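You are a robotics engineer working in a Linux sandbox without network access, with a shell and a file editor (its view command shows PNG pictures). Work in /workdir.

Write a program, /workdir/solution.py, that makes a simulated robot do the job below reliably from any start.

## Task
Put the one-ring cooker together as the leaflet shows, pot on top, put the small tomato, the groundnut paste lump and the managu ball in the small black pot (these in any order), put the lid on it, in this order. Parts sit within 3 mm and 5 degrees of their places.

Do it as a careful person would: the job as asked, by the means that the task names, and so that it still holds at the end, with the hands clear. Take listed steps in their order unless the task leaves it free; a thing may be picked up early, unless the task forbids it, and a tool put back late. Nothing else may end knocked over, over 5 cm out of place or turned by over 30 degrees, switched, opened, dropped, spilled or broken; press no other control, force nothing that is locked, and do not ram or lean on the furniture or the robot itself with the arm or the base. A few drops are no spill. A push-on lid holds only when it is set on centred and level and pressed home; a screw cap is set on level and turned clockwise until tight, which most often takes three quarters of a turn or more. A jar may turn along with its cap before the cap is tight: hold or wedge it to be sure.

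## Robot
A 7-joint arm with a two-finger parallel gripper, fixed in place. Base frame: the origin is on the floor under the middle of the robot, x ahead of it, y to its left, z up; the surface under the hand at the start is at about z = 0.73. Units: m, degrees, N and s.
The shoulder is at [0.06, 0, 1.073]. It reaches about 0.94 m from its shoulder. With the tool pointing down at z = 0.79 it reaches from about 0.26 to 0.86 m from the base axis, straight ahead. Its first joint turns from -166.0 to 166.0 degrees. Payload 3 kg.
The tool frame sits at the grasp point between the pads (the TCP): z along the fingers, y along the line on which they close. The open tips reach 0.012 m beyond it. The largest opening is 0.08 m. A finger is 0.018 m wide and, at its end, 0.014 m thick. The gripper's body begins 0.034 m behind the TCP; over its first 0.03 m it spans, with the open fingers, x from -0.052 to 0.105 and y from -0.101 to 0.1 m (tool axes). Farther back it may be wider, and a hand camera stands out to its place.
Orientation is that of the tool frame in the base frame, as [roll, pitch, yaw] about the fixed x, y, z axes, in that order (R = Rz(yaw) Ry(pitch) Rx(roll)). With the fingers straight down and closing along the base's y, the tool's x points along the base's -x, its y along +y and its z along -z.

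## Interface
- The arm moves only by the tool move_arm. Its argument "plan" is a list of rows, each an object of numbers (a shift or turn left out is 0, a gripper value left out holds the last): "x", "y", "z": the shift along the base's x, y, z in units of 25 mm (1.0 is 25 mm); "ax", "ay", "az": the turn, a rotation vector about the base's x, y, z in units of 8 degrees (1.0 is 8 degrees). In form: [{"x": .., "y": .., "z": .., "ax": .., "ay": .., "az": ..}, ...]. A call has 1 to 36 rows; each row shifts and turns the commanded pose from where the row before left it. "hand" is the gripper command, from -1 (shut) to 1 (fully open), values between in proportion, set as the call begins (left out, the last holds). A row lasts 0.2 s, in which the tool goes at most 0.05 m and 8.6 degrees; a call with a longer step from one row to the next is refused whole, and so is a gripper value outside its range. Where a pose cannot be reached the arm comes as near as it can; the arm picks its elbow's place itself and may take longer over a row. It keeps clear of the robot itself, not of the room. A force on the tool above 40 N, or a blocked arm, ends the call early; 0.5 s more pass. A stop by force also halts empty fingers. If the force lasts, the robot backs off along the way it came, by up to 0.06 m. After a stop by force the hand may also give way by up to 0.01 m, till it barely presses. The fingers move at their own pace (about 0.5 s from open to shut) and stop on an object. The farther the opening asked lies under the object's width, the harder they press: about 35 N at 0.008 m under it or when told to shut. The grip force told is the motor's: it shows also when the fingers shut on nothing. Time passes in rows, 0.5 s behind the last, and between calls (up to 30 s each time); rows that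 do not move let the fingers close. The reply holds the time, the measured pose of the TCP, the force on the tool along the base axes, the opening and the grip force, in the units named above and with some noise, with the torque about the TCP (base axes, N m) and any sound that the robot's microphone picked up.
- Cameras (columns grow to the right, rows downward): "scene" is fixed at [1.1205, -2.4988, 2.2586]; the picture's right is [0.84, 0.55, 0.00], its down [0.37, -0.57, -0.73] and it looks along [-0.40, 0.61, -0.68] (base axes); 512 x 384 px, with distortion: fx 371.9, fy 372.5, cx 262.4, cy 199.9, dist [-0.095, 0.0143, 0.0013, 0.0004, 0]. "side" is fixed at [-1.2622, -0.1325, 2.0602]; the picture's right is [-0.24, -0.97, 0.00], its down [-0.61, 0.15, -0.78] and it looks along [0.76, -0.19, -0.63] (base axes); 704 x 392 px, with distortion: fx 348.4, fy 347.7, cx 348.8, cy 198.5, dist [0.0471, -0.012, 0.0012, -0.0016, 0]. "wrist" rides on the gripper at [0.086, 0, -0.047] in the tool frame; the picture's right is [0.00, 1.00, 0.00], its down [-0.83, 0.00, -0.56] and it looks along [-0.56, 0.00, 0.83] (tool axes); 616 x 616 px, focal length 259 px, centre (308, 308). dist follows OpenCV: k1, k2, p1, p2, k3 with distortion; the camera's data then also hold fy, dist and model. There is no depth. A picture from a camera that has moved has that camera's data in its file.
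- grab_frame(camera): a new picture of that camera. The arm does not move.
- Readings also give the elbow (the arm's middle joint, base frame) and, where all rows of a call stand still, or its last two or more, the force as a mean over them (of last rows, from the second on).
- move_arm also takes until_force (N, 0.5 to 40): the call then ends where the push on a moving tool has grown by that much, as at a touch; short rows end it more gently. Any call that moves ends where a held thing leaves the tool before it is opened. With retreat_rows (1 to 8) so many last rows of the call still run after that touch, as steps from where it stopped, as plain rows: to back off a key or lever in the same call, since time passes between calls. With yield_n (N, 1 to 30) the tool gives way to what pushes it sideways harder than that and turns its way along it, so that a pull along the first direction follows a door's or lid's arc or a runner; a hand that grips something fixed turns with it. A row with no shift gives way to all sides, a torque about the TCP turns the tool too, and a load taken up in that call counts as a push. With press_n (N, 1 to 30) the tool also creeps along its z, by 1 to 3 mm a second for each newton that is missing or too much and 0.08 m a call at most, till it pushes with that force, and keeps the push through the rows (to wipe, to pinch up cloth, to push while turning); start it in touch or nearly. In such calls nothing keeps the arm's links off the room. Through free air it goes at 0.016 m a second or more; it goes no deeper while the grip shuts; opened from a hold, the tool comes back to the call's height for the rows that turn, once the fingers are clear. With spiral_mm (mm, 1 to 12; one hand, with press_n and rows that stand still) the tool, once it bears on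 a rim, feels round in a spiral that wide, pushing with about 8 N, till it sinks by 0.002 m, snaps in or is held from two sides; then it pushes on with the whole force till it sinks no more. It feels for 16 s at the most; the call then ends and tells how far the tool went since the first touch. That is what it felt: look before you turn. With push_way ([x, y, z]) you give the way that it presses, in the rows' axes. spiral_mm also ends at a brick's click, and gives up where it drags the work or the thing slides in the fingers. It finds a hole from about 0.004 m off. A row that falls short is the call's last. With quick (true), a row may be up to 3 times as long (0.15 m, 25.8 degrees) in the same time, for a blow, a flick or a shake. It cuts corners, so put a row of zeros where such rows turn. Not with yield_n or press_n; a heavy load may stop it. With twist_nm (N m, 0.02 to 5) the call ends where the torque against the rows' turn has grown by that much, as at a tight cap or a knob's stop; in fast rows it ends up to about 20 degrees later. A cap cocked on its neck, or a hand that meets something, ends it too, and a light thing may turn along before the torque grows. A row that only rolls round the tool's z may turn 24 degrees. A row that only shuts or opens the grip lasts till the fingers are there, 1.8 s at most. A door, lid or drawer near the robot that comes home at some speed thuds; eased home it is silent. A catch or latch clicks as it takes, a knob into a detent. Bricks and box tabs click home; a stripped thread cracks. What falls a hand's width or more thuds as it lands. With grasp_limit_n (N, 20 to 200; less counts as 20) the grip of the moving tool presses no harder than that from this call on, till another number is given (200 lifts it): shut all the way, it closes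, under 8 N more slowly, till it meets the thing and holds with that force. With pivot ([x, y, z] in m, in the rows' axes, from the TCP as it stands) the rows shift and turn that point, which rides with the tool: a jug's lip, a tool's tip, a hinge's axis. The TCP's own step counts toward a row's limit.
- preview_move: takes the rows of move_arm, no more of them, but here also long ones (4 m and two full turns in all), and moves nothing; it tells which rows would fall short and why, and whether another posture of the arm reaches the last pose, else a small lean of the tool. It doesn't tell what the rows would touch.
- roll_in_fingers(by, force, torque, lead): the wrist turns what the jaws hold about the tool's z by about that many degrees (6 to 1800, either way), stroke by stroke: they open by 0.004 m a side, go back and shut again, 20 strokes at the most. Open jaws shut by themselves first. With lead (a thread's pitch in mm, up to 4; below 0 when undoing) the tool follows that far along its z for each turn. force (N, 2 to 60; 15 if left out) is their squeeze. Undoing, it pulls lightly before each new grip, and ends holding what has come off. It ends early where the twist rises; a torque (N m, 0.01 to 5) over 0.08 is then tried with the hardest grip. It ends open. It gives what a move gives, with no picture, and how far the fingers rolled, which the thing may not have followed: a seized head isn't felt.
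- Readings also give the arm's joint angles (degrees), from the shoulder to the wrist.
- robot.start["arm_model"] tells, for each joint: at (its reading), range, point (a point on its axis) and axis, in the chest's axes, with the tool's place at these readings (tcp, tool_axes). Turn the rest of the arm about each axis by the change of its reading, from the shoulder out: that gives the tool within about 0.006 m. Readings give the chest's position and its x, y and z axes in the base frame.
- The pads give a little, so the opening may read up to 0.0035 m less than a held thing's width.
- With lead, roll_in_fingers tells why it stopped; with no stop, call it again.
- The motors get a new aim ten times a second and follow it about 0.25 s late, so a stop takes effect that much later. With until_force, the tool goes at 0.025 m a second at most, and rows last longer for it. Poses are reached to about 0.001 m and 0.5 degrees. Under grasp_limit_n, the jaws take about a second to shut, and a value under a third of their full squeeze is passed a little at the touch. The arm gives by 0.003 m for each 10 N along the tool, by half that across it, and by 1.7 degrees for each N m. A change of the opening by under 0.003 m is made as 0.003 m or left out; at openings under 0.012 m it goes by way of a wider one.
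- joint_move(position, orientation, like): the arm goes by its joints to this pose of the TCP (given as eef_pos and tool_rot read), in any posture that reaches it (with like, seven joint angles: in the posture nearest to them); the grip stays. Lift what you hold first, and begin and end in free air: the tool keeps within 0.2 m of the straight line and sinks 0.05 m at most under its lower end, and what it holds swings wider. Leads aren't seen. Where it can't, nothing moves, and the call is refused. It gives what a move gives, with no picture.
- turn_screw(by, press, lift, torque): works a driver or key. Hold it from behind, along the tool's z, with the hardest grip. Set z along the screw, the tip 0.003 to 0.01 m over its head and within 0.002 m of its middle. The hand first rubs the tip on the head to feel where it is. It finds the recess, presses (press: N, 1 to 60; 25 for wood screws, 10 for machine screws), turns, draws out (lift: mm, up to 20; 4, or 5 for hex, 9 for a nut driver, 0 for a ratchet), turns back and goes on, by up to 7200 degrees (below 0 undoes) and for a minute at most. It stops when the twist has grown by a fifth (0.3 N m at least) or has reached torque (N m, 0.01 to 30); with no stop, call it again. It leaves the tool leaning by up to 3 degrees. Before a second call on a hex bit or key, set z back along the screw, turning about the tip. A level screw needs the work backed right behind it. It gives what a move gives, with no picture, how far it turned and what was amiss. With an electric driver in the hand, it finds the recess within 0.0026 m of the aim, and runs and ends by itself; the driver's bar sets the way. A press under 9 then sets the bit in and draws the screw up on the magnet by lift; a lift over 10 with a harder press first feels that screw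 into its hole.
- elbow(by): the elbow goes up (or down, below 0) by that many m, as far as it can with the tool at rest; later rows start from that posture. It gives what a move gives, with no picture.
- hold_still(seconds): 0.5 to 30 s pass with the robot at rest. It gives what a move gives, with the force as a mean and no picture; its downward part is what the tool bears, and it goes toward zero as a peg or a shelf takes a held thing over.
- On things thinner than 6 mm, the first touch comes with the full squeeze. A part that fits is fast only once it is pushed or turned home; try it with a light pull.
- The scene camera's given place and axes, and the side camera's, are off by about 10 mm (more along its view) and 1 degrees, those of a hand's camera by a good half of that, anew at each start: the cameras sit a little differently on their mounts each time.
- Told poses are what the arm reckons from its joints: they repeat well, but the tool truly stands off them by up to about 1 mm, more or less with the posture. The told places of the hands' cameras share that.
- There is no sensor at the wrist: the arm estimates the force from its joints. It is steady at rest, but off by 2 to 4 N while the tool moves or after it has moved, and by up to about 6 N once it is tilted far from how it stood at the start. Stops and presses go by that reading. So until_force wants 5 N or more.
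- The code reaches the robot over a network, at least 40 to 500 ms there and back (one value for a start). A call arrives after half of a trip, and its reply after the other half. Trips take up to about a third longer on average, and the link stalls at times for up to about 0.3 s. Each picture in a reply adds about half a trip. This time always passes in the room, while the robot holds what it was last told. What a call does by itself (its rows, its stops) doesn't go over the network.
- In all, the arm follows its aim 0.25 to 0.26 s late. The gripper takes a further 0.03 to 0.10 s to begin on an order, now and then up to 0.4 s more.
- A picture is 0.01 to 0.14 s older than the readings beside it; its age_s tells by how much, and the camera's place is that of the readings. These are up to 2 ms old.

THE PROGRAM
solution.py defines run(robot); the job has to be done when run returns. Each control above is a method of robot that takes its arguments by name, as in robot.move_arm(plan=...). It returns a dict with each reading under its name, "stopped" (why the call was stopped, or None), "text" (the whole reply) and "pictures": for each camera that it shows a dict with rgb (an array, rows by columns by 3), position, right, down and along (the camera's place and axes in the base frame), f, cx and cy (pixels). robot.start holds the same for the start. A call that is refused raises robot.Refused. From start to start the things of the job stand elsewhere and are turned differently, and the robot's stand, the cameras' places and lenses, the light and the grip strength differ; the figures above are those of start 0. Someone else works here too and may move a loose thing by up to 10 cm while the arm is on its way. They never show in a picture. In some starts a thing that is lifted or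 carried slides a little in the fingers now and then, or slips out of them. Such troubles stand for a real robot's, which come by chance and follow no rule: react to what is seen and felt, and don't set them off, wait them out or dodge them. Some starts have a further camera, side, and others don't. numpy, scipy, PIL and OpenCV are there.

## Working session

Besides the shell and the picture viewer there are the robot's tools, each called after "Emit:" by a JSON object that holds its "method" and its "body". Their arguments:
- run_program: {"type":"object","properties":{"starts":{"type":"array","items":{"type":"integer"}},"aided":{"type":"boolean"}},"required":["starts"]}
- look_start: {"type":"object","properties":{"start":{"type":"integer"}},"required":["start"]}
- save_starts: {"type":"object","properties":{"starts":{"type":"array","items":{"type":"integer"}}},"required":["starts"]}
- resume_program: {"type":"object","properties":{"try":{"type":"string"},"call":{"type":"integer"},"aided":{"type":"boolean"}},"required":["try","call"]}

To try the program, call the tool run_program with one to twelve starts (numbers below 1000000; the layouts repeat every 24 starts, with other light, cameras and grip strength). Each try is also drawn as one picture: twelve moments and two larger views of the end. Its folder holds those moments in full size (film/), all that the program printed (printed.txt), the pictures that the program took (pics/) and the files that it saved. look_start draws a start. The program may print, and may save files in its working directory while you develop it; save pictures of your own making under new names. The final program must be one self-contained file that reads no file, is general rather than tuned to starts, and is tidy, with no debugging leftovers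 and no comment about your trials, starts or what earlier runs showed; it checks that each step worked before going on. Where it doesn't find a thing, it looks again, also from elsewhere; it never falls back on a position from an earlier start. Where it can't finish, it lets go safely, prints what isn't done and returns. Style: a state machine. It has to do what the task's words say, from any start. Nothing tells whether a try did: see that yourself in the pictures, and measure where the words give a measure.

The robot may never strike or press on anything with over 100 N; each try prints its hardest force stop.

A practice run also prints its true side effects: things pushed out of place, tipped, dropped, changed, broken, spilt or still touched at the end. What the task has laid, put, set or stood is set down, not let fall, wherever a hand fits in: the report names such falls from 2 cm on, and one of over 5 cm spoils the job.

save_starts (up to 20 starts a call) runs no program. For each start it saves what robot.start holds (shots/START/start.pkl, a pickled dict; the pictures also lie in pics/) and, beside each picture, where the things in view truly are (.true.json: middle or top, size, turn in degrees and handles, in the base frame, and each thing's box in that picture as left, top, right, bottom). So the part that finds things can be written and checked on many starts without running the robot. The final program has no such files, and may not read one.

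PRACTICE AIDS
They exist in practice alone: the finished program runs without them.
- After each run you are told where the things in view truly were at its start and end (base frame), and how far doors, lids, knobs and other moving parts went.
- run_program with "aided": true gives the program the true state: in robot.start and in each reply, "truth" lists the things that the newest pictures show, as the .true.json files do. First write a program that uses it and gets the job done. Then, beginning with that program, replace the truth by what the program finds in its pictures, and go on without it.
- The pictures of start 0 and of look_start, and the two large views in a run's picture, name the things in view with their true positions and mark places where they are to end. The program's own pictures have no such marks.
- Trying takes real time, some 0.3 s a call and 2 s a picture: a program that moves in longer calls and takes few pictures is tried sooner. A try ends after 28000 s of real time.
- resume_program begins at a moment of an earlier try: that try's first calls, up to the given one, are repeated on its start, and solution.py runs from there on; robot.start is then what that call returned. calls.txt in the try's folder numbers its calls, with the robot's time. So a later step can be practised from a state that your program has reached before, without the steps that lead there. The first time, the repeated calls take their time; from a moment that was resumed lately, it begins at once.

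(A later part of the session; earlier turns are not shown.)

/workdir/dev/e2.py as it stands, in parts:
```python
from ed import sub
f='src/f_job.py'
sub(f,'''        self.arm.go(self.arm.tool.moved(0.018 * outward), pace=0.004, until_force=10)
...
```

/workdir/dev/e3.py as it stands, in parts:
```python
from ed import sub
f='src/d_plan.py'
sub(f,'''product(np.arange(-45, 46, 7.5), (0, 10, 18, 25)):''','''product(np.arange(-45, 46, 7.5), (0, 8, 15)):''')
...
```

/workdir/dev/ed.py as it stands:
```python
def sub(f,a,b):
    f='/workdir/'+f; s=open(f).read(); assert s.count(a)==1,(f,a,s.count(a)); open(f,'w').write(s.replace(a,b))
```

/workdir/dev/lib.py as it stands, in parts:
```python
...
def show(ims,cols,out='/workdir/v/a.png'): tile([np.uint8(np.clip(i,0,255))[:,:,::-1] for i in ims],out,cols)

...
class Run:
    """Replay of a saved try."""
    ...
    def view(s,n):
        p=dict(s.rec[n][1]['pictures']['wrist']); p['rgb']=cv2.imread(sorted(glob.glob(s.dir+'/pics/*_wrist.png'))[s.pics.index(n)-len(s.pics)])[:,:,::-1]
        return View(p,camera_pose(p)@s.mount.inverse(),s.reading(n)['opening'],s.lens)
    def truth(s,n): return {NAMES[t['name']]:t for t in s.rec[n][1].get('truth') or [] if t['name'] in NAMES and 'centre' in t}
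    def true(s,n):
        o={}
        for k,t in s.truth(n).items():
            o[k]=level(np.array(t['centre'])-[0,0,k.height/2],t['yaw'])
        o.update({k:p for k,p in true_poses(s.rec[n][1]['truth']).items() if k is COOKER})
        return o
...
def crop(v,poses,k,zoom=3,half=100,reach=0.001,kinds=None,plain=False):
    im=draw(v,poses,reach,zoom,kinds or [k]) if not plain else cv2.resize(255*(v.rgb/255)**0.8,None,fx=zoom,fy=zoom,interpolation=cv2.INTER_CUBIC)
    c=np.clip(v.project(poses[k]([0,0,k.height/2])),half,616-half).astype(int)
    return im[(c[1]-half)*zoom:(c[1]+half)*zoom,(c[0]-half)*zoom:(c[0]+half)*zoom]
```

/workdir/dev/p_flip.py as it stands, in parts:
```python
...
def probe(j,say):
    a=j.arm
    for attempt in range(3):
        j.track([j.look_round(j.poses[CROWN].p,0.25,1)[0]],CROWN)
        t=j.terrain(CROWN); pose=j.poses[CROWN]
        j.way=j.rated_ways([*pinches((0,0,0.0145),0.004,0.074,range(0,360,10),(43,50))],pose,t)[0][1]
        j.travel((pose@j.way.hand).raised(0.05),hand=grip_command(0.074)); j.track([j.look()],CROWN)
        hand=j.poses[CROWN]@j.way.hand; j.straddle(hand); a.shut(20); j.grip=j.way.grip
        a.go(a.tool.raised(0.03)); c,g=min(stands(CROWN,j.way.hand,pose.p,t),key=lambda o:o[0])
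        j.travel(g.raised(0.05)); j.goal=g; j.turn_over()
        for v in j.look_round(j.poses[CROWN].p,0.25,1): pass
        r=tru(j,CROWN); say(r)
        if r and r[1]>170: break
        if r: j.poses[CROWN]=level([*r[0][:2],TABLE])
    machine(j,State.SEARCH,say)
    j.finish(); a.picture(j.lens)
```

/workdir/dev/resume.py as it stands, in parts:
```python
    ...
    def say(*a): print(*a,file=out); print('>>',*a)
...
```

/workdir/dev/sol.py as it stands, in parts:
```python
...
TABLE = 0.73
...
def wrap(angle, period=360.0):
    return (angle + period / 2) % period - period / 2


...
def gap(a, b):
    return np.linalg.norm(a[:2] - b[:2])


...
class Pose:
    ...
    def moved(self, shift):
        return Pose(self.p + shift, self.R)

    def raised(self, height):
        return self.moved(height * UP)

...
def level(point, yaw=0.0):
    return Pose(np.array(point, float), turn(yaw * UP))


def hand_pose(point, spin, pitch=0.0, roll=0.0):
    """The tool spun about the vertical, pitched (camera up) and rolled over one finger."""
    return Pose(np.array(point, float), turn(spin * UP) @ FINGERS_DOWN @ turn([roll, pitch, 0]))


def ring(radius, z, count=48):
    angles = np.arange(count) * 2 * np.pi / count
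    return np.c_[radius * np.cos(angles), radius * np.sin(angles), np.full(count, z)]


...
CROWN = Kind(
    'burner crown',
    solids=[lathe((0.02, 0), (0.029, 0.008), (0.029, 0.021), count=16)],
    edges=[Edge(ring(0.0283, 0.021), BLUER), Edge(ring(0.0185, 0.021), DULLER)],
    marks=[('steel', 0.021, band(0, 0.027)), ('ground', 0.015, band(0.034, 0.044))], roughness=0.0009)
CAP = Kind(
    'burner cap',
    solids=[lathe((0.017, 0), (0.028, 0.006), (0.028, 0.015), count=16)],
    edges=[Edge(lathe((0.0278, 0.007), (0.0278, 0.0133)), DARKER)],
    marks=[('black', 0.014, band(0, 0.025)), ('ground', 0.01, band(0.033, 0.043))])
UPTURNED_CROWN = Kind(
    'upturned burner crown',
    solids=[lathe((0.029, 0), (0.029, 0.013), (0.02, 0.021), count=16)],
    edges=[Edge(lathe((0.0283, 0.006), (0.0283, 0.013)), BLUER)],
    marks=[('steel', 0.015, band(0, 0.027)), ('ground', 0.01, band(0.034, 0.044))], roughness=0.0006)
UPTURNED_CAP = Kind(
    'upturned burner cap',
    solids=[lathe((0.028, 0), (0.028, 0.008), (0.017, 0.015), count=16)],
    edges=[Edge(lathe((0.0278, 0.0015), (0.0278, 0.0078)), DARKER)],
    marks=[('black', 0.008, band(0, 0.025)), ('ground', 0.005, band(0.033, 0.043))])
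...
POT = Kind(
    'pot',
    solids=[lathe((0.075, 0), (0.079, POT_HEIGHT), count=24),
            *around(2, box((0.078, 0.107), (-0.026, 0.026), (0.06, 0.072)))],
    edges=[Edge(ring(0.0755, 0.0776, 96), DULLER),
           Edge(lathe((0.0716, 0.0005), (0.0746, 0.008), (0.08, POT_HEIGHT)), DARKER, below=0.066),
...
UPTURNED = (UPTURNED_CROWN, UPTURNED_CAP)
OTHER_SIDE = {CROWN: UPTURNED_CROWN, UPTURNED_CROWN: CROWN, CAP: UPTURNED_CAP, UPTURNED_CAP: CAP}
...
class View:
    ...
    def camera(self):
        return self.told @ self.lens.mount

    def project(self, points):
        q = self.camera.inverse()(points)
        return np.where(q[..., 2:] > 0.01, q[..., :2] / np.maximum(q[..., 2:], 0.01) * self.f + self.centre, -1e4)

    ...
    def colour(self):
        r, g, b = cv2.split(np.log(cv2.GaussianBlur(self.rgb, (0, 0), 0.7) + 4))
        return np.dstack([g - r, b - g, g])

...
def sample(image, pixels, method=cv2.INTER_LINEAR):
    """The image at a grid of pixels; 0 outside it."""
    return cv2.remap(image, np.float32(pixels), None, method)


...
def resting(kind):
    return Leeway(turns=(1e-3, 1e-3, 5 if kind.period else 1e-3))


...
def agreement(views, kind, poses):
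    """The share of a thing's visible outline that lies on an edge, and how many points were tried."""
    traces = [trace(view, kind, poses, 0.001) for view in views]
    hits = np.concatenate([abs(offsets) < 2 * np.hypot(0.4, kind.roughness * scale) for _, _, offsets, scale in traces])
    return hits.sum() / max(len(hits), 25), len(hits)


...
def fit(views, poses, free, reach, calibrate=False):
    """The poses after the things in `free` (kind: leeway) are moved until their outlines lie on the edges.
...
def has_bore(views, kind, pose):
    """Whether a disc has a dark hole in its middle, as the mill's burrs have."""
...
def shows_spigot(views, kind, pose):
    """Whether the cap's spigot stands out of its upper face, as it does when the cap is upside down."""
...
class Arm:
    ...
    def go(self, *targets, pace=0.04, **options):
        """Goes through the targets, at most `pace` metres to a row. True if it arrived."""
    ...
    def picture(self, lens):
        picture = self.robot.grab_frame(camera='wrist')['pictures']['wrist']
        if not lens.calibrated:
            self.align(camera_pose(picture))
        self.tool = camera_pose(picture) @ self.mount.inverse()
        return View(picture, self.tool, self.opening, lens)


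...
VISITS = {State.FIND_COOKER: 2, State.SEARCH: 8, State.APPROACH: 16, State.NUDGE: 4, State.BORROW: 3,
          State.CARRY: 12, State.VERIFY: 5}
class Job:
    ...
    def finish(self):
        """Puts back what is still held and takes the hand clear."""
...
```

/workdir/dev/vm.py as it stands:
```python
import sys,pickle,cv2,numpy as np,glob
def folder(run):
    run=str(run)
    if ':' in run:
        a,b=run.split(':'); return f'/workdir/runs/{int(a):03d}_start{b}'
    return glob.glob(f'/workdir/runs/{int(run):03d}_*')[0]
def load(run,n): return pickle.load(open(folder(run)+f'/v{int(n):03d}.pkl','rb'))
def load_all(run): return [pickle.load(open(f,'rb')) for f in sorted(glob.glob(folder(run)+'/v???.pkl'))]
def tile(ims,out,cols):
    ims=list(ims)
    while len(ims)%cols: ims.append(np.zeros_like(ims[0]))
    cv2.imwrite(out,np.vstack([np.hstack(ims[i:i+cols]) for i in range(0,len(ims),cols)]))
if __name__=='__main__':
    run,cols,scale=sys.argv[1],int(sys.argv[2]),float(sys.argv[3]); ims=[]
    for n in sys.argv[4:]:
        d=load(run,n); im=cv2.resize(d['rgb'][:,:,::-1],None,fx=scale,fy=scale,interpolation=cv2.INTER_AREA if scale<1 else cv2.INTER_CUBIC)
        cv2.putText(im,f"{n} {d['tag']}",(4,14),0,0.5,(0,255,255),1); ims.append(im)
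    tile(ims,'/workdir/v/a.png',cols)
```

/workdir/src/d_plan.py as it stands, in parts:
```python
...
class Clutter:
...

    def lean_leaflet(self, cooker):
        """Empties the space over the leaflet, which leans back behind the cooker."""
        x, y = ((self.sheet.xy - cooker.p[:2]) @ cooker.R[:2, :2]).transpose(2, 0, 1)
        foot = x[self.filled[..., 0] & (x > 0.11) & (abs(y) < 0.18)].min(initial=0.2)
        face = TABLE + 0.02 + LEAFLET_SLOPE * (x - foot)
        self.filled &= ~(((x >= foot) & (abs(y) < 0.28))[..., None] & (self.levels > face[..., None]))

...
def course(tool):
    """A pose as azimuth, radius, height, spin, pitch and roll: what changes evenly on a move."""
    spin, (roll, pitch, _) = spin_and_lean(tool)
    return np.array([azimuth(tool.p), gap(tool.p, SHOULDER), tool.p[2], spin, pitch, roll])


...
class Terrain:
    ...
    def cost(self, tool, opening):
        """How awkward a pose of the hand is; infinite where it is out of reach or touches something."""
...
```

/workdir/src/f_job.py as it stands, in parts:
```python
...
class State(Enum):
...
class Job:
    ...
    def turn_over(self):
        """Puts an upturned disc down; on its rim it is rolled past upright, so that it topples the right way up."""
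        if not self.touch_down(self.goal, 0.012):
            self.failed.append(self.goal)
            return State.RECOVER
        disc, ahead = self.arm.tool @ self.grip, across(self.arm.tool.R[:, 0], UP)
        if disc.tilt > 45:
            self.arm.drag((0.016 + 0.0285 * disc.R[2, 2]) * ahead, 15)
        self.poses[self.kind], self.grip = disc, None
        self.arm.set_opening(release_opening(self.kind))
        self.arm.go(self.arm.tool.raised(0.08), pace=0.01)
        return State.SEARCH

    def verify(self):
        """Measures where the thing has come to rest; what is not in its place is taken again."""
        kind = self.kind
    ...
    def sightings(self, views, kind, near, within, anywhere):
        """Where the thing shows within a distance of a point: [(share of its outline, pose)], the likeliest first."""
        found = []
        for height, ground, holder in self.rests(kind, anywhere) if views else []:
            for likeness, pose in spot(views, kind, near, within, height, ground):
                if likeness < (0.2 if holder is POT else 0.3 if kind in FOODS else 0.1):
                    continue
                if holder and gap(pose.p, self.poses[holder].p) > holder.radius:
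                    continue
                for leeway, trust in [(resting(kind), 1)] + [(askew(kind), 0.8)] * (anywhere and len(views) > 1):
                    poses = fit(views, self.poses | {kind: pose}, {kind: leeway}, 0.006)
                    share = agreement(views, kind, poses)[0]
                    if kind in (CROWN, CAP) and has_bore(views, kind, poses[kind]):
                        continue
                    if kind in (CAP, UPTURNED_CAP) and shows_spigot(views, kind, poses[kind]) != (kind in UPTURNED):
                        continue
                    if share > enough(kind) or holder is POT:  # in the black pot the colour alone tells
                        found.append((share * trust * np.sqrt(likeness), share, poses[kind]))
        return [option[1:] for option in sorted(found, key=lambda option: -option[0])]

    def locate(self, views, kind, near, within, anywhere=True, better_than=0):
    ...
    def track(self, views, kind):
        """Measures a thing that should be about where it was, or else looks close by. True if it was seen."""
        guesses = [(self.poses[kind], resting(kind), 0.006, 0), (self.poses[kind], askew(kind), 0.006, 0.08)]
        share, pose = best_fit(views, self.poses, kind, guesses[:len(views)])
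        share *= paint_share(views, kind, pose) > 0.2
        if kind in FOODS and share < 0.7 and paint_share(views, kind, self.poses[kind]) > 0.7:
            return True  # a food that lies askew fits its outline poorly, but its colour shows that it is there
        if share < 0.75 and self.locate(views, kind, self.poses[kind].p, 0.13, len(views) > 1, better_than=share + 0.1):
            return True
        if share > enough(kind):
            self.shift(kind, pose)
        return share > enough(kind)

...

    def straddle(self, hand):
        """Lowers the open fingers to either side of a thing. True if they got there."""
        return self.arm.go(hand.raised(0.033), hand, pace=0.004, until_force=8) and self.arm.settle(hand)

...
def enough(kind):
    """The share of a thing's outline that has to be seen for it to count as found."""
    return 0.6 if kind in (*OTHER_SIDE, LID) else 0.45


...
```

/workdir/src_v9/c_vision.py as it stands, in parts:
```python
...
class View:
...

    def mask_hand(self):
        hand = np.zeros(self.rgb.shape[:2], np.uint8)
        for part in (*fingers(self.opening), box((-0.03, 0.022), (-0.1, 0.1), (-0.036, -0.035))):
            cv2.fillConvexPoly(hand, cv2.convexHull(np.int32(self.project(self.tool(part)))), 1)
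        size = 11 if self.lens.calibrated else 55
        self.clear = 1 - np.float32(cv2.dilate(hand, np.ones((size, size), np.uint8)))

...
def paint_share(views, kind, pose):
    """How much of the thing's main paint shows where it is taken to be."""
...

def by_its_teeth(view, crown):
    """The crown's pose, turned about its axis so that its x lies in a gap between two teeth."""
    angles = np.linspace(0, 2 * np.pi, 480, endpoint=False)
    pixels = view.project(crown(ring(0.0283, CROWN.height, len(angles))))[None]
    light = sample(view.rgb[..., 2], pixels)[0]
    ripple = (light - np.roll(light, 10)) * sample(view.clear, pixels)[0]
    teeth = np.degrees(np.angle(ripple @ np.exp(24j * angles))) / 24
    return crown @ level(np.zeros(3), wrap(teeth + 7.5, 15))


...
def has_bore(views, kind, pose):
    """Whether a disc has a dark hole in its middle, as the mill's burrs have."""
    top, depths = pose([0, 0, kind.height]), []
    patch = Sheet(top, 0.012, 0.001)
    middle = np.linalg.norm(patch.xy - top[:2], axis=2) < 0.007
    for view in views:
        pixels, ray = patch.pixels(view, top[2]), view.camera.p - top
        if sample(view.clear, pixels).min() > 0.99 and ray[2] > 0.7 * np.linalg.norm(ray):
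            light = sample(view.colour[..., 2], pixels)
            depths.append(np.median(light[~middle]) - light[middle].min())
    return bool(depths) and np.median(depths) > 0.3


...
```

```bash
cd /workdir/dev; cat > e4.py <<'E'
from ed import sub
sub('src/d_plan.py','''    def lean_leaflet(self, cooker):''','''    def covers(self, point):
        """Whether something unknown has been lying round a point all along."""
        return self.filled[np.linalg.norm(self.sheet.xy - point[:2], axis=2) < 0.018, 0].mean() > 0.7

    def lean_leaflet(self, cooker):''')
f='src/f_job.py'
sub(f,'''                    if kind in (CROWN, CAP) and has_bore(views, kind, poses[kind]):
                        continue
                    if kind in (CAP, UPTURNED_CAP) and shows_spigot(views, kind, poses[kind]) != (kind in UPTURNED):
                        continue
                    if share > enough(kind) or holder is POT:  # in the black pot the colour alone tells
                        found.append((share * trust * np.sqrt(likeness), share, poses[kind]))
        return [option[1:] for option in sorted(found, key=lambda option: -option[0])]
''','''                    plain = share > enough(kind) or holder is POT  # in the black pot the colour alone tells
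                    if plain and not self.lookalike(views, kind, poses[kind]):
                        found.append((share * trust * np.sqrt(likeness), share, poses[kind]))
        return [option[1:] for option in sorted(found, key=lambda option: -option[0])]

    def lookalike(self, views, kind, pose):
        """Whether what fits a disc's outline is a burr of the mill, or the cap with its other side up."""
        if kind in (CAP, UPTURNED_CAP) and shows_spigot(views, kind, pose) != (kind in UPTURNED):
            return True
        return self.clutter.covers(pose.p) if kind in UPTURNED else kind in OTHER_SIDE and has_bore(views, kind, pose)
''')
sub(f,'''        self.arm.go(self.arm.tool.raised(0.08), pace=0.01)
        return State.SEARCH
''','''        self.arm.go(self.arm.tool.raised(0.08), pace=0.01)
        if disc.tilt > 45:
            self.sweep(self.arm.tool.p, ahead)
        return State.SEARCH
''')
sub(f,'''    def straddle(self, hand):''','''    def sweep(self, point, ahead):
        """Passes the shut fingertips over a place, so that a disc that has stayed on its rim falls ahead."""
        over, terrain = hand_pose([*point[:2], TABLE + 0.057], course(self.arm.tool)[3]), self.terrain(self.kind)
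        start, end = over.moved(-0.035 * ahead), over.moved(0.025 * ahead)
        if terrain.cost(start, 0) + terrain.cost(end, 0) < np.inf and self.arm.go(start.raised(0.04), hand=-1.0):
            self.arm.go(start, end, pace=0.004, until_force=8)
            self.arm.go(self.arm.tool.raised(0.04), hand=1.0)

    def straddle(self, hand):''')
E
python3 e4.py; sed -i 's/        if r and r\[1\]>170: break/        if r and r[1]>170: break\n        if r and r[1]>45: return/' p_flip.py; python3 resume.py 98:188 0 p_flip.py
```

```text
(no output)
```

Emit:
{"method": "resume_program", "body": {"try": "098_start188", "call": 18, "aided": true}}

```text
start 188: the program ran to its end; ended at 289 s after 103 calls; force stops 0; side effects: none; picture: runs/102_start188/film.png
truly, at the start (base frame, m): burner crown middle [0.687, 0.291, 0.74], turned 147.0 degrees; little burner cap middle [0.793, 0.352, 0.737], turned 59.0 degrees; square pan support middle [0.463, 0.347, 0.753], turned 118.0 degrees; small black pot middle [0.553, -0.189, 0.769], turned -53.0 degrees; small tomato middle [0.542, 0.158, 0.757], turned 30.0 degrees; pot top [0.553, -0.189, 0.734], turned -53.0 degrees; groundnut paste lump middle [0.57, 0.001, 0.755], turned -80.0 degrees; managu ball middle [0.556, 0.081, 0.758], turned -80.0 degrees; steel pot lid middle [0.796, -0.149, 0.75], turned -94.0 degrees; prep board middle [0.556, 0.08, 0.734], turned -80.0 degrees
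truly, at the end (base frame, m): burner crown middle [0.75, 0.081, 0.802], turned -75.0 degrees; little burner cap middle [0.793, 0.352, 0.737], turned 59.0 degrees; square pan support middle [0.463, 0.347, 0.753], turned 118.0 degrees; small black pot middle [0.553, -0.189, 0.769], turned -53.0 degrees; small tomato middle [0.542, 0.158, 0.757], turned 30.0 degrees; pot top [0.553, -0.189, 0.734], turned -53.0 degrees; groundnut paste lump middle [0.57, 0.001, 0.755], turned -80.0 degrees; managu ball middle [0.556, 0.081, 0.758], turned -80.0 degrees; steel pot lid middle [0.796, -0.149, 0.75], turned -94.0 degrees; prep board middle [0.556, 0.08, 0.734], turned -80.0 degrees; one-ring cooker middle [0.748, 0.08, 0.769], turned -90.0 degrees
([0.748, 0.316, 0.74], 0)
None
([0.675, 0.312, 0.74], 0)
done 1 {'SEARCH:burner crown': 1, 'APPROACH:burner crown': 1, 'CARRY:burner crown': 1, 'VERIFY:burner crown': 1}
```

```bash
cd /workdir; grep -a -v "^  #" runs/102_start188/log.txt | cut -c1-160 | sed -n 1,22p; cd dev; cat > t_up.py <<'E'
from lib import *
r=Run('102:188'); ims=[]
for n in r.pics[:10]:
    t=r.truth(n).get(CROWN); print(n,t and (t['centre'],t['tilt'],t['yaw']))
    if t: ims.append(crop(r.view(n),{CROWN:level(np.array(t['centre'])-[0,0,0.01])},CROWN,2,75,plain=True))
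    else: ims.append(cv2.resize(r.view(n).rgb,(300,300)))
show(ims,4)
E
python3 t_up.py
```

```text
   locate pot False
   track burner crown True [0.6855, 0.2919, 0.73] y-0.0 t0.0 1.00/117 c0.86 err[-1.5, 0.9, 0.5] dy3.0 tt0
   track burner crown True [0.686, 0.2913, 0.73] y-0.0 t0.0 0.93/157 c0.72 err[-1.0, 0.3, 0.5] dy3.0 tt0
== turn_over burner crown -> SEARCH cpu0.1
>> ([0.748, 0.316, 0.74], 0)
   track burner crown True [0.7475, 0.3173, 0.73] y-0.0 t0.0 0.97/117 c0.86 err[-0.5, 1.3, 0.5] dy7.0 tt0
   track burner crown True [0.7481, 0.3175, 0.73] y-0.0 t0.0 0.94/157 c0.64 err[0.1, 1.5, 0.5] dy7.0 tt0
== turn_over burner crown -> SEARCH cpu0.1
>> None
   locate burner crown True [0.6539, 0.3179, 0.73] y-0.0 t0.0 0.73/139 c0.91 
   track burner crown True [0.6539, 0.3179, 0.73] y-0.0 t0.0 0.73/139 c0.91 
   track burner crown True [0.6568, 0.3153, 0.73] y-0.0 t0.0 0.85/157 c0.84 
== turn_over burner crown -> SEARCH cpu0.1
>> ([0.675, 0.312, 0.74], 0)
   locate burner crown True [0.6745, 0.3122, 0.73] y0.0 t0.0 0.98/249 c0.84 err[-0.5, 0.2, 0.5] dy6.0 tt0
== search burner crown -> APPROACH cpu1.6
   plan ([26.931, 0.689, 0.749, 0.0, 0.0, -0.0], 0.0, None) cpu2.1
   track burner crown True [0.6744, 0.3133, 0.73] y0.0 t0.0 0.95/129 c0.88 err[-0.6, 1.3, 0.5] dy6.0 tt0
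   track burner crown True [0.6742, 0.3123, 0.73] y0.0 t0.0 0.98/114 c0.84 err[-0.8, 0.3, 0.5] dy6.0 tt0
== approach burner crown -> GRASP cpu2.7
== grasp burner crown -> CARRY cpu0.0
== carry burner crown -> LINE_UP cpu0.1
2 ([0.687, 0.291, 0.74], 0, 147.0)
5 ([0.687, 0.291, 0.74], 0, 147.0)
23 ([0.748, 0.316, 0.74], 0, -7.0)
24 ([0.748, 0.316, 0.74], 0, -7.0)
26 ([0.748, 0.316, 0.74], 0, -7.0)
29 ([0.748, 0.316, 0.74], 0, -7.0)
47 None
48 None
50 None
52 None
```

View /workdir/v/a.png

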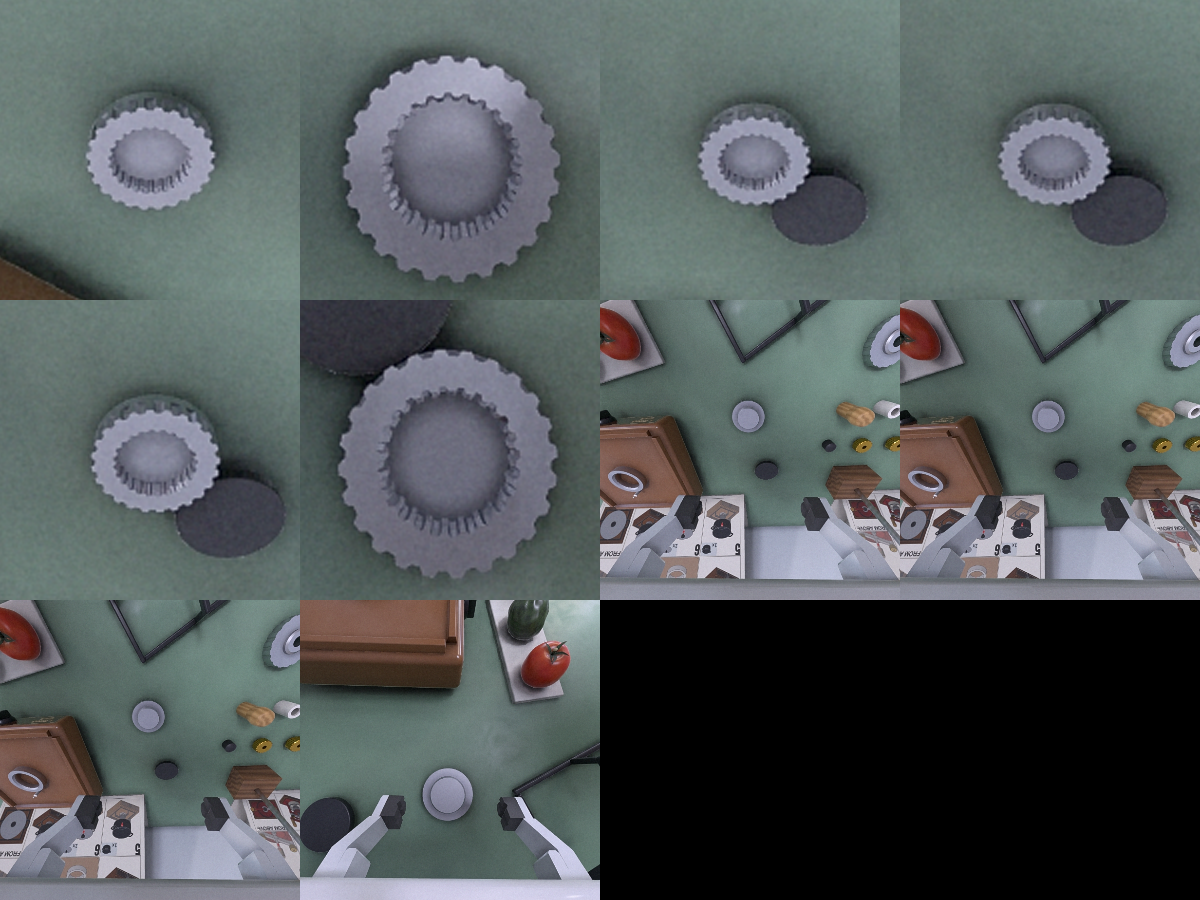

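```bash
cd /workdir/dev; cat > t_teeth.py <<'E'
from lib import *
def ripple(view,crown,z):
    angles = np.linspace(0, 2 * np.pi, 480, endpoint=False)
    pixels = view.project(crown(ring(0.0283, z, len(angles))))[None]
    light = sample(view.colour[..., 1]+view.colour[...,2], pixels)[0]; clear=sample(view.clear, pixels)[0]
    r = (light - np.roll(light, 10)) * clear*np.roll(clear,10)
    return abs(r @ np.exp(24j * angles))/max(clear.sum(),1), abs(r @ np.exp(24j * angles))/np.sqrt(max(r@r*clear.sum(),1e-9)), clear.mean(), np.linalg.norm(view.camera.p-crown.p)
r=Run('102:188')
for n in (47,48,50,52):
    v=r.view(n)
    for k in (CROWN,UPTURNED_CROWN):
        P=fit([v],{k:level([0.655,0.317,TABLE])},{k:resting(k)},0.006)
        print(n,k.name,np.round(P[k].p,4),np.round(agreement([v],k,P),2),np.round(ripple(v,P[k],0.021),3))
rows=[]
for name in ['98:%d'%s for s in range(179,191)]+['97:%d'%s for s in range(167,179)]:
    try: r=Run(name)
    except Exception: continue
    p=r.poses[CROWN]
    for n in r.pics[:14]:
        t=r.truth(n).get(CROWN)
        if not t or gap(np.array(t['centre']),p.p)>0.004: continue
        v=r.view(n)
        if agreement([v],CROWN,{CROWN:p})[1]<30: continue
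        P=fit([v],{CROWN:p},{CROWN:resting(CROWN)},0.003); a=ripple(v,P[CROWN],0.021)
        if a[2]>0.6: rows.append(a)
rows=np.array(rows)
for lo,hi in ((0,.14),(.14,.2),(.2,.27),(.27,.35),(.35,.42),(.42,1)):
    s=rows[(rows[:,3]>=lo)&(rows[:,3]<hi)]
    if len(s): print(lo,hi,len(s),np.round(np.percentile(s[:,0],[0,10,50]),3),np.round(np.percentile(s[:,1],[0,10,50]),2))
E
python3 t_teeth.py
```

```text
47 burner crown [0.6539 0.3178 0.73  ] [  0.74 137.  ] [0.009 0.175 1.    0.246]
47 upturned burner crown [0.6576 0.3179 0.73  ] [ 0.91 82.  ] [0.004 0.058 1.    0.247]
48 burner crown [0.6539 0.3179 0.73  ] [  0.73 139.  ] [0.009 0.207 1.    0.246]
48 upturned burner crown [0.6576 0.3179 0.73  ] [ 0.91 82.  ] [0.001 0.021 1.    0.247]
50 burner crown [0.6539 0.3179 0.73  ] [  0.74 139.  ] [0.009 0.194 1.    0.246]
50 upturned burner crown [0.6576 0.3177 0.73  ] [ 0.99 82.  ] [0.004 0.052 1.    0.247]
52 burner crown [0.6568 0.3153 0.73  ] [  0.85 157.  ] [0.005 0.081 1.    0.167]
52 upturned burner crown [0.6569 0.3183 0.73  ] [ 0.71 95.  ] [0.002 0.015 1.    0.167]
0 0.14 9 [0.167 0.184 0.271] [0.54 0.59 0.64]
0.14 0.2 20 [0.185 0.254 0.316] [0.59 0.6  0.65]
0.2 0.27 16 [0.215 0.221 0.27 ] [0.61 0.62 0.66]
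0.27 0.35 9 [0.27  0.272 0.285] [0.57 0.61 0.64]
0.35 0.42 12 [0.015 0.02  0.034] [0.2  0.23 0.53]
0.42 1 130 [0.001 0.009 0.035] [0.07 0.29 0.51]
```

```bash
cd /workdir/dev; cat > e5.py <<'E'
from ed import sub
sub('src/c_vision.py','''def by_its_teeth(view, crown):
    """The crown's pose, turned about its axis so that its x lies in a gap between two teeth."""
    angles = np.linspace(0, 2 * np.pi, 480, endpoint=False)
    pixels = view.project(crown(ring(0.0283, CROWN.height, len(angles))))[None]
    light = sample(view.rgb[..., 2], pixels)[0]
    ripple = (light - np.roll(light, 10)) * sample(view.clear, pixels)[0]
    teeth = np.degrees(np.angle(ripple @ np.exp(24j * angles))) / 24
    return crown @ level(np.zeros(3), wrap(teeth + 7.5, 15))
''','''def ripple(view, crown):
    """The wave that the crown's 24 teeth make in the light along its rim, as a complex number."""
    angles = np.linspace(0, 2 * np.pi, 480, endpoint=False)
    pixels = view.project(crown(ring(0.0283, CROWN.height, len(angles))))[None]
    light, clear = sample(view.rgb[..., 2], pixels)[0], sample(view.clear, pixels)[0]
    return ((light - np.roll(light, 10)) * clear) @ np.exp(24j * angles) / (light @ clear + 1)


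def by_its_teeth(view, crown):
    """The crown's pose, turned about its axis so that its x lies in a gap between two teeth."""
    return crown @ level(np.zeros(3), wrap(np.degrees(np.angle(ripple(view, crown))) / 24 + 7.5, 15))


def toothless(views, crown):
    """Whether near pictures show no teeth on the crown, as when it lies upside down."""
    near = [view for view in views if np.linalg.norm(view.camera.p - crown.p) < 0.3
            and agreement([view], CROWN, {CROWN: crown})[1] > 60]
    return bool(near) and max(abs(ripple(view, crown)) for view in near) < 0.04
''')
f='src/f_job.py'
sub(f,'''        """Whether what fits a disc's outline is a burr of the mill, or the cap with its other side up."""
        if kind in (CAP, UPTURNED_CAP) and shows_spigot(views, kind, pose) != (kind in UPTURNED):
            return True
''','''        """Whether what fits a disc's outline is that disc with its other side up, or a burr of the mill."""
        if kind in (CAP, UPTURNED_CAP) and shows_spigot(views, kind, pose) != (kind in UPTURNED):
            return True
        if kind is CROWN and toothless(views, pose):
            return True
''')
sub(f,'''        share *= paint_share(views, kind, pose) > 0.2
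''','''        if paint_share(views, kind, pose) <= 0.2 or kind is CROWN and toothless(views, pose):
            share = 0
''')
E
python3 e5.py; cat > t_teeth2.py <<'E'
from lib import *
r=Run('102:188')
for n in (47,48,50,52):
    v=r.view(n); P=fit([v],{CROWN:level([0.655,0.317,TABLE])},{CROWN:resting(CROWN)},0.006); print(n,round(abs(ripple(v,P[CROWN])),3),toothless([v],P[CROWN]))
rows=[]
for name in ['98:%d'%s for s in range(179,191)]+['97:%d'%s for s in range(167,179)]+['84:%d'%s for s in range(153,169)]:
    try: r=Run(name)
    except Exception: continue
    for n in r.pics[:22]:
        T=r.truth(n); t=T.get(CROWN)
        if not t or t['tilt']>3 or not (t['centre'][2]<0.742 or abs(t['centre'][2]-0.802)<0.002): continue
        if CAP in T and T[CAP]['centre'][2]>0.745: continue
        v=r.view(n); p=r.true(n)[CROWN]; d=np.linalg.norm(v.camera.p-p.p)
        if d>0.3: continue
        P=fit([v],{CROWN:p},{CROWN:resting(CROWN)},0.003)
        if agreement([v],CROWN,P)[1]>60: rows.append((round(abs(ripple(v,P[CROWN])),3),round(d,2),round(p.p[2],3),name,n))
print(len(rows),[tuple(map(str,x)) for x in sorted(rows)[:8]])
E
python3 t_teeth2.py
```

```text
47 0.015 True
48 0.019 True
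50 0.016 True
52 0.006 True
185 [('0.009', '0.29', '0.792', '97:176', '47'), ('0.182', '0.13', '0.73', '97:176', '24'), ('0.201', '0.21', '0.73', '84:155', '23'), ('0.212', '0.28', '0.73', '84:156', '19'), ('0.219', '0.23', '0.73', '84:156', '22'), ('0.224', '0.2', '0.73', '84:164', '22'), ('0.225', '0.18', '0.73', '97:176', '22'), ('0.225', '0.18', '0.73', '97:177', '31')]
```

```bash
cd /workdir/dev; cat > t_teeth3.py <<'E'
from lib import *
r=Run('97:176'); v=r.view(47); p=r.true(47)[CROWN]; ray=v.camera.p-p.p; print(ray[2]/np.linalg.norm(ray),v.project(p.p))
show([crop(v,{CROWN:p},CROWN,3,70,plain=True)],1)
E
python3 t_teeth3.py
```

```text
0.07283028263114955 [228.46019615 499.61100315]
```

View /workdir/v/a.png

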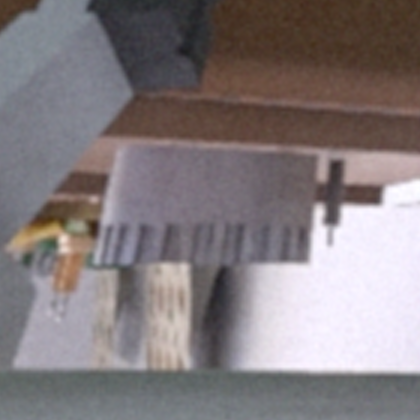

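```bash
cd /workdir/dev; cat > e6.py <<'E'
from ed import sub
f='src/c_vision.py'
sub(f,'''    near = [view for view in views if np.linalg.norm(view.camera.p - crown.p) < 0.3
            and agreement([view], CROWN, {CROWN: crown})[1] > 60]
''','''    near = [view for view in views if view.looks_down_on(crown.p, 0.3) and agreement([view], CROWN, {CROWN: crown})[1] > 60]
''')
sub(f,'''        pixels, ray = patch.pixels(view, top[2]), view.camera.p - top
        if sample(view.clear, pixels).min() > 0.99 and ray[2] > 0.7 * np.linalg.norm(ray):
''','''        pixels = patch.pixels(view, top[2])
        if sample(view.clear, pixels).min() > 0.99 and view.looks_down_on(top):
''')
sub(f,'''    def mask_hand(self):''','''    def looks_down_on(self, point, within=np.inf):
        ray = self.camera.p - point
        return np.linalg.norm(ray) < min(within, ray[2] / 0.7)

    def mask_hand(self):''')
E
python3 e6.py; sed -n '1,3p;62,68p' ../runs/102_start188/calls.txt; cat > p_up.py <<'E'

def probe(j,say):
    state=State.SEARCH; n=len(j.done); j.poses[CROWN]=level([0.7,0.3,0.8]); j.arm.go(j.arm.tool.raised(0.05))
    while state is not State.END and len(j.done)==n:
        j.visits[state,j.kind]+=1
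        if j.visits[state,j.kind]>VISITS.get(state,np.inf): state=State.FINISH
        state=getattr(j,state.name.lower())()
    say('done',len(j.done),{f'{s.name}:{k.name if k else ""}':n for (s,k),n in j.visits.items() if s in VISITS or s in(State.SEARCH,State.RECOVER,State.NUDGE)})
    j.finish(); j.arm.picture(j.lens)
E
python3 resume.py 98:188 0 p_up.py
```

```text
1 2.4 s move_arm
2 4.3 s move_arm
3 4.5 s grab_frame
62 152.3 s move_arm
63 154.7 s move_arm
64 161.2 s move_arm
65 162.9 s move_arm
66 165.4 s move_arm
67 165.7 s grab_frame
68 166.2 s grab_frame
```

Emit:
{"method": "resume_program", "body": {"try": "102_start188", "call": 64, "aided": true}}

```text
start 188: the program ran to its end; ended at 423 s after 119 calls; force stops 0; side effects: none; picture: runs/103_start188/film.png
truly, at the start (base frame, m): burner crown middle [0.687, 0.291, 0.74], turned 147.0 degrees; little burner cap middle [0.793, 0.352, 0.737], turned 59.0 degrees; square pan support middle [0.463, 0.347, 0.753], turned 118.0 degrees; small black pot middle [0.553, -0.189, 0.769], turned -53.0 degrees; small tomato middle [0.542, 0.158, 0.757], turned 30.0 degrees; pot top [0.553, -0.189, 0.734], turned -53.0 degrees; groundnut paste lump middle [0.57, 0.001, 0.755], turned -80.0 degrees; managu ball middle [0.556, 0.081, 0.758], turned -80.0 degrees; steel pot lid middle [0.796, -0.149, 0.75], turned -94.0 degrees; prep board middle [0.556, 0.08, 0.734], turned -80.0 degrees
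truly, at the end (base frame, m): burner crown middle [0.721, 0.352, 0.759], turned 174.0 degrees; little burner cap middle [0.793, 0.352, 0.737], turned 59.0 degrees; square pan support middle [0.463, 0.347, 0.753], turned 118.0 degrees; small black pot middle [0.553, -0.189, 0.769], turned -53.0 degrees; small tomato middle [0.542, 0.158, 0.757], turned 30.0 degrees; pot top [0.553, -0.189, 0.734], turned -53.0 degrees; groundnut paste lump middle [0.57, 0.001, 0.755], turned -80.0 degrees; managu ball middle [0.556, 0.081, 0.758], turned -80.0 degrees; steel pot lid middle [0.796, -0.149, 0.75], turned -94.0 degrees; prep board middle [0.556, 0.08, 0.734], turned -80.0 degrees
done 0 {'SEARCH:burner crown': 9}
```

```bash
cd /workdir; grep -a "^  #" runs/102_start188/log.txt | sed -n 39,48p | cut -c1-130; echo; sed -n 1,14p runs/103_start188/log.txt | cut -c1-150; cat dev/shim.py; cd dev; python3 - <<'E'
from lib import *
r=Run('103:188')
for n in r.pics[:4]: t=r.truth(n).get(CROWN); print(n,t and (t['centre'],t['tilt']))
E
```

```text
  #39 144.4s n4 {'press_n': 15} [0.7064, 0.3195, 0.7606] s-26 p-30.1 r-0.1 w0.057 g16.4 F[1.4, -0.8, 8.0]    
  #40 147.5s n12 {'until_force': 20, 'press_n': 15} [0.6827, 0.3189, 0.7559] s-27 p-30.6 r-0.5 w0.0573 g16.8 F[1.7, -3.6, 13.7]   
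  #41 149.5s n3 {'hand': 0.8} [0.6826, 0.3191, 0.7559] s-27 p-30.6 r-0.4 w0.0722 g0.1 F[-0.8, -3.4, -0.3]    
  #42 152.3s n11  [0.6813, 0.3176, 0.8272] s-27 p-30.1 r0.2 w0.0722 g0.1 F[-1.0, -1.1, -2.3]    
  #43 154.7s n8 {'hand': -1.0} [0.7162, 0.3172, 0.827] s-26 p0.1 r0.0 w0.0048 g0.0 F[-1.1, -0.9, 1.1]    
  #44 161.2s n29 {'until_force': 8} [0.6559, 0.3167, 0.7872] s-28 p0.1 r0.0 w0.0 g12.6 F[0.7, -1.7, -0.2]    
  #45 162.9s n5 {'hand': 1.0} [0.6561, 0.3177, 0.8269] s-28 p0.1 r0.0 w0.0799 g0.0 F[0.1, -2.7, -1.2]    
  #46 165.4s n7  [0.6673, 0.321, 0.9155] s-32 p-0.1 r-0.1 w0.0799 g0.0 F[-1.1, -0.1, -0.4]    
  #47 PIC
  #48 PIC

  #1 151.6s n5  [0.6213, 0.3091, 0.8388] s31 p15.4 r-28.3 w0.0 g11.3 F[-0.4, -2.1, -0.1]    
  #2 154.4s n9  [0.6433, 0.218, 0.9854] s35 p0.2 r0.3 w0.0 g11.5 F[-0.4, -0.3, 0.7]    
  #3 PIC
  #4 158.7s n15  [0.6062, 0.3336, 0.9856] s-51 p-0.0 r-0.2 w0.0 g11.5 F[1.7, -2.1, 1.3]    
  #5 PIC
  #6 164.8s n24  [0.7651, 0.2224, 0.9854] s112 p0.1 r-0.1 w0.0 g11.3 F[-1.5, -0.4, -1.4]    
  #7 165.8s n0 {'by': 0.2} [0.7651, 0.2225, 0.9855] s112 p0.1 r-0.1 w0.0 g12.0 F[-1.5, -0.5, -1.4]   el14 
  #8 PIC
   locate burner crown False
   locate upturned burner crown False
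  #9 169.1s n7  [0.765, 0.2222, 1.1204] s113 p0.1 r-0.1 w0.0 g11.3 F[0.0, -1.3, -2.0]    
  #10 174.6s n24  [0.4635, -0.1997, 1.1205] s0 p-0.2 r-0.0 w0.0 g11.4 F[0.5, 0.2, -0.3]    
  #11 PIC
  #12 177.6s n10  [0.5074, 0.0518, 1.1199] s0 p0.0 r0.2 w0.0 g11.2 F[-1.5, -2.6, -1.6]    

class _Shim:
    def __init__(s,r):
        s.r=r; s.start=dict(r.start)
        if 'wrist' not in (s.start.get('pictures') or {}):
            g=r.grab_frame(camera='wrist'); s.start={**r.hold_still(seconds=0.5),'pictures':g['pictures'],'truth':g.get('truth')}
    def __getattr__(s,n): return getattr(s.r,n)
3 ([0.721, 0.352, 0.759], 90)
5 ([0.721, 0.352, 0.759], 90)
8 ([0.721, 0.352, 0.759], 90)
11 ([0.721, 0.352, 0.759], 90)
```

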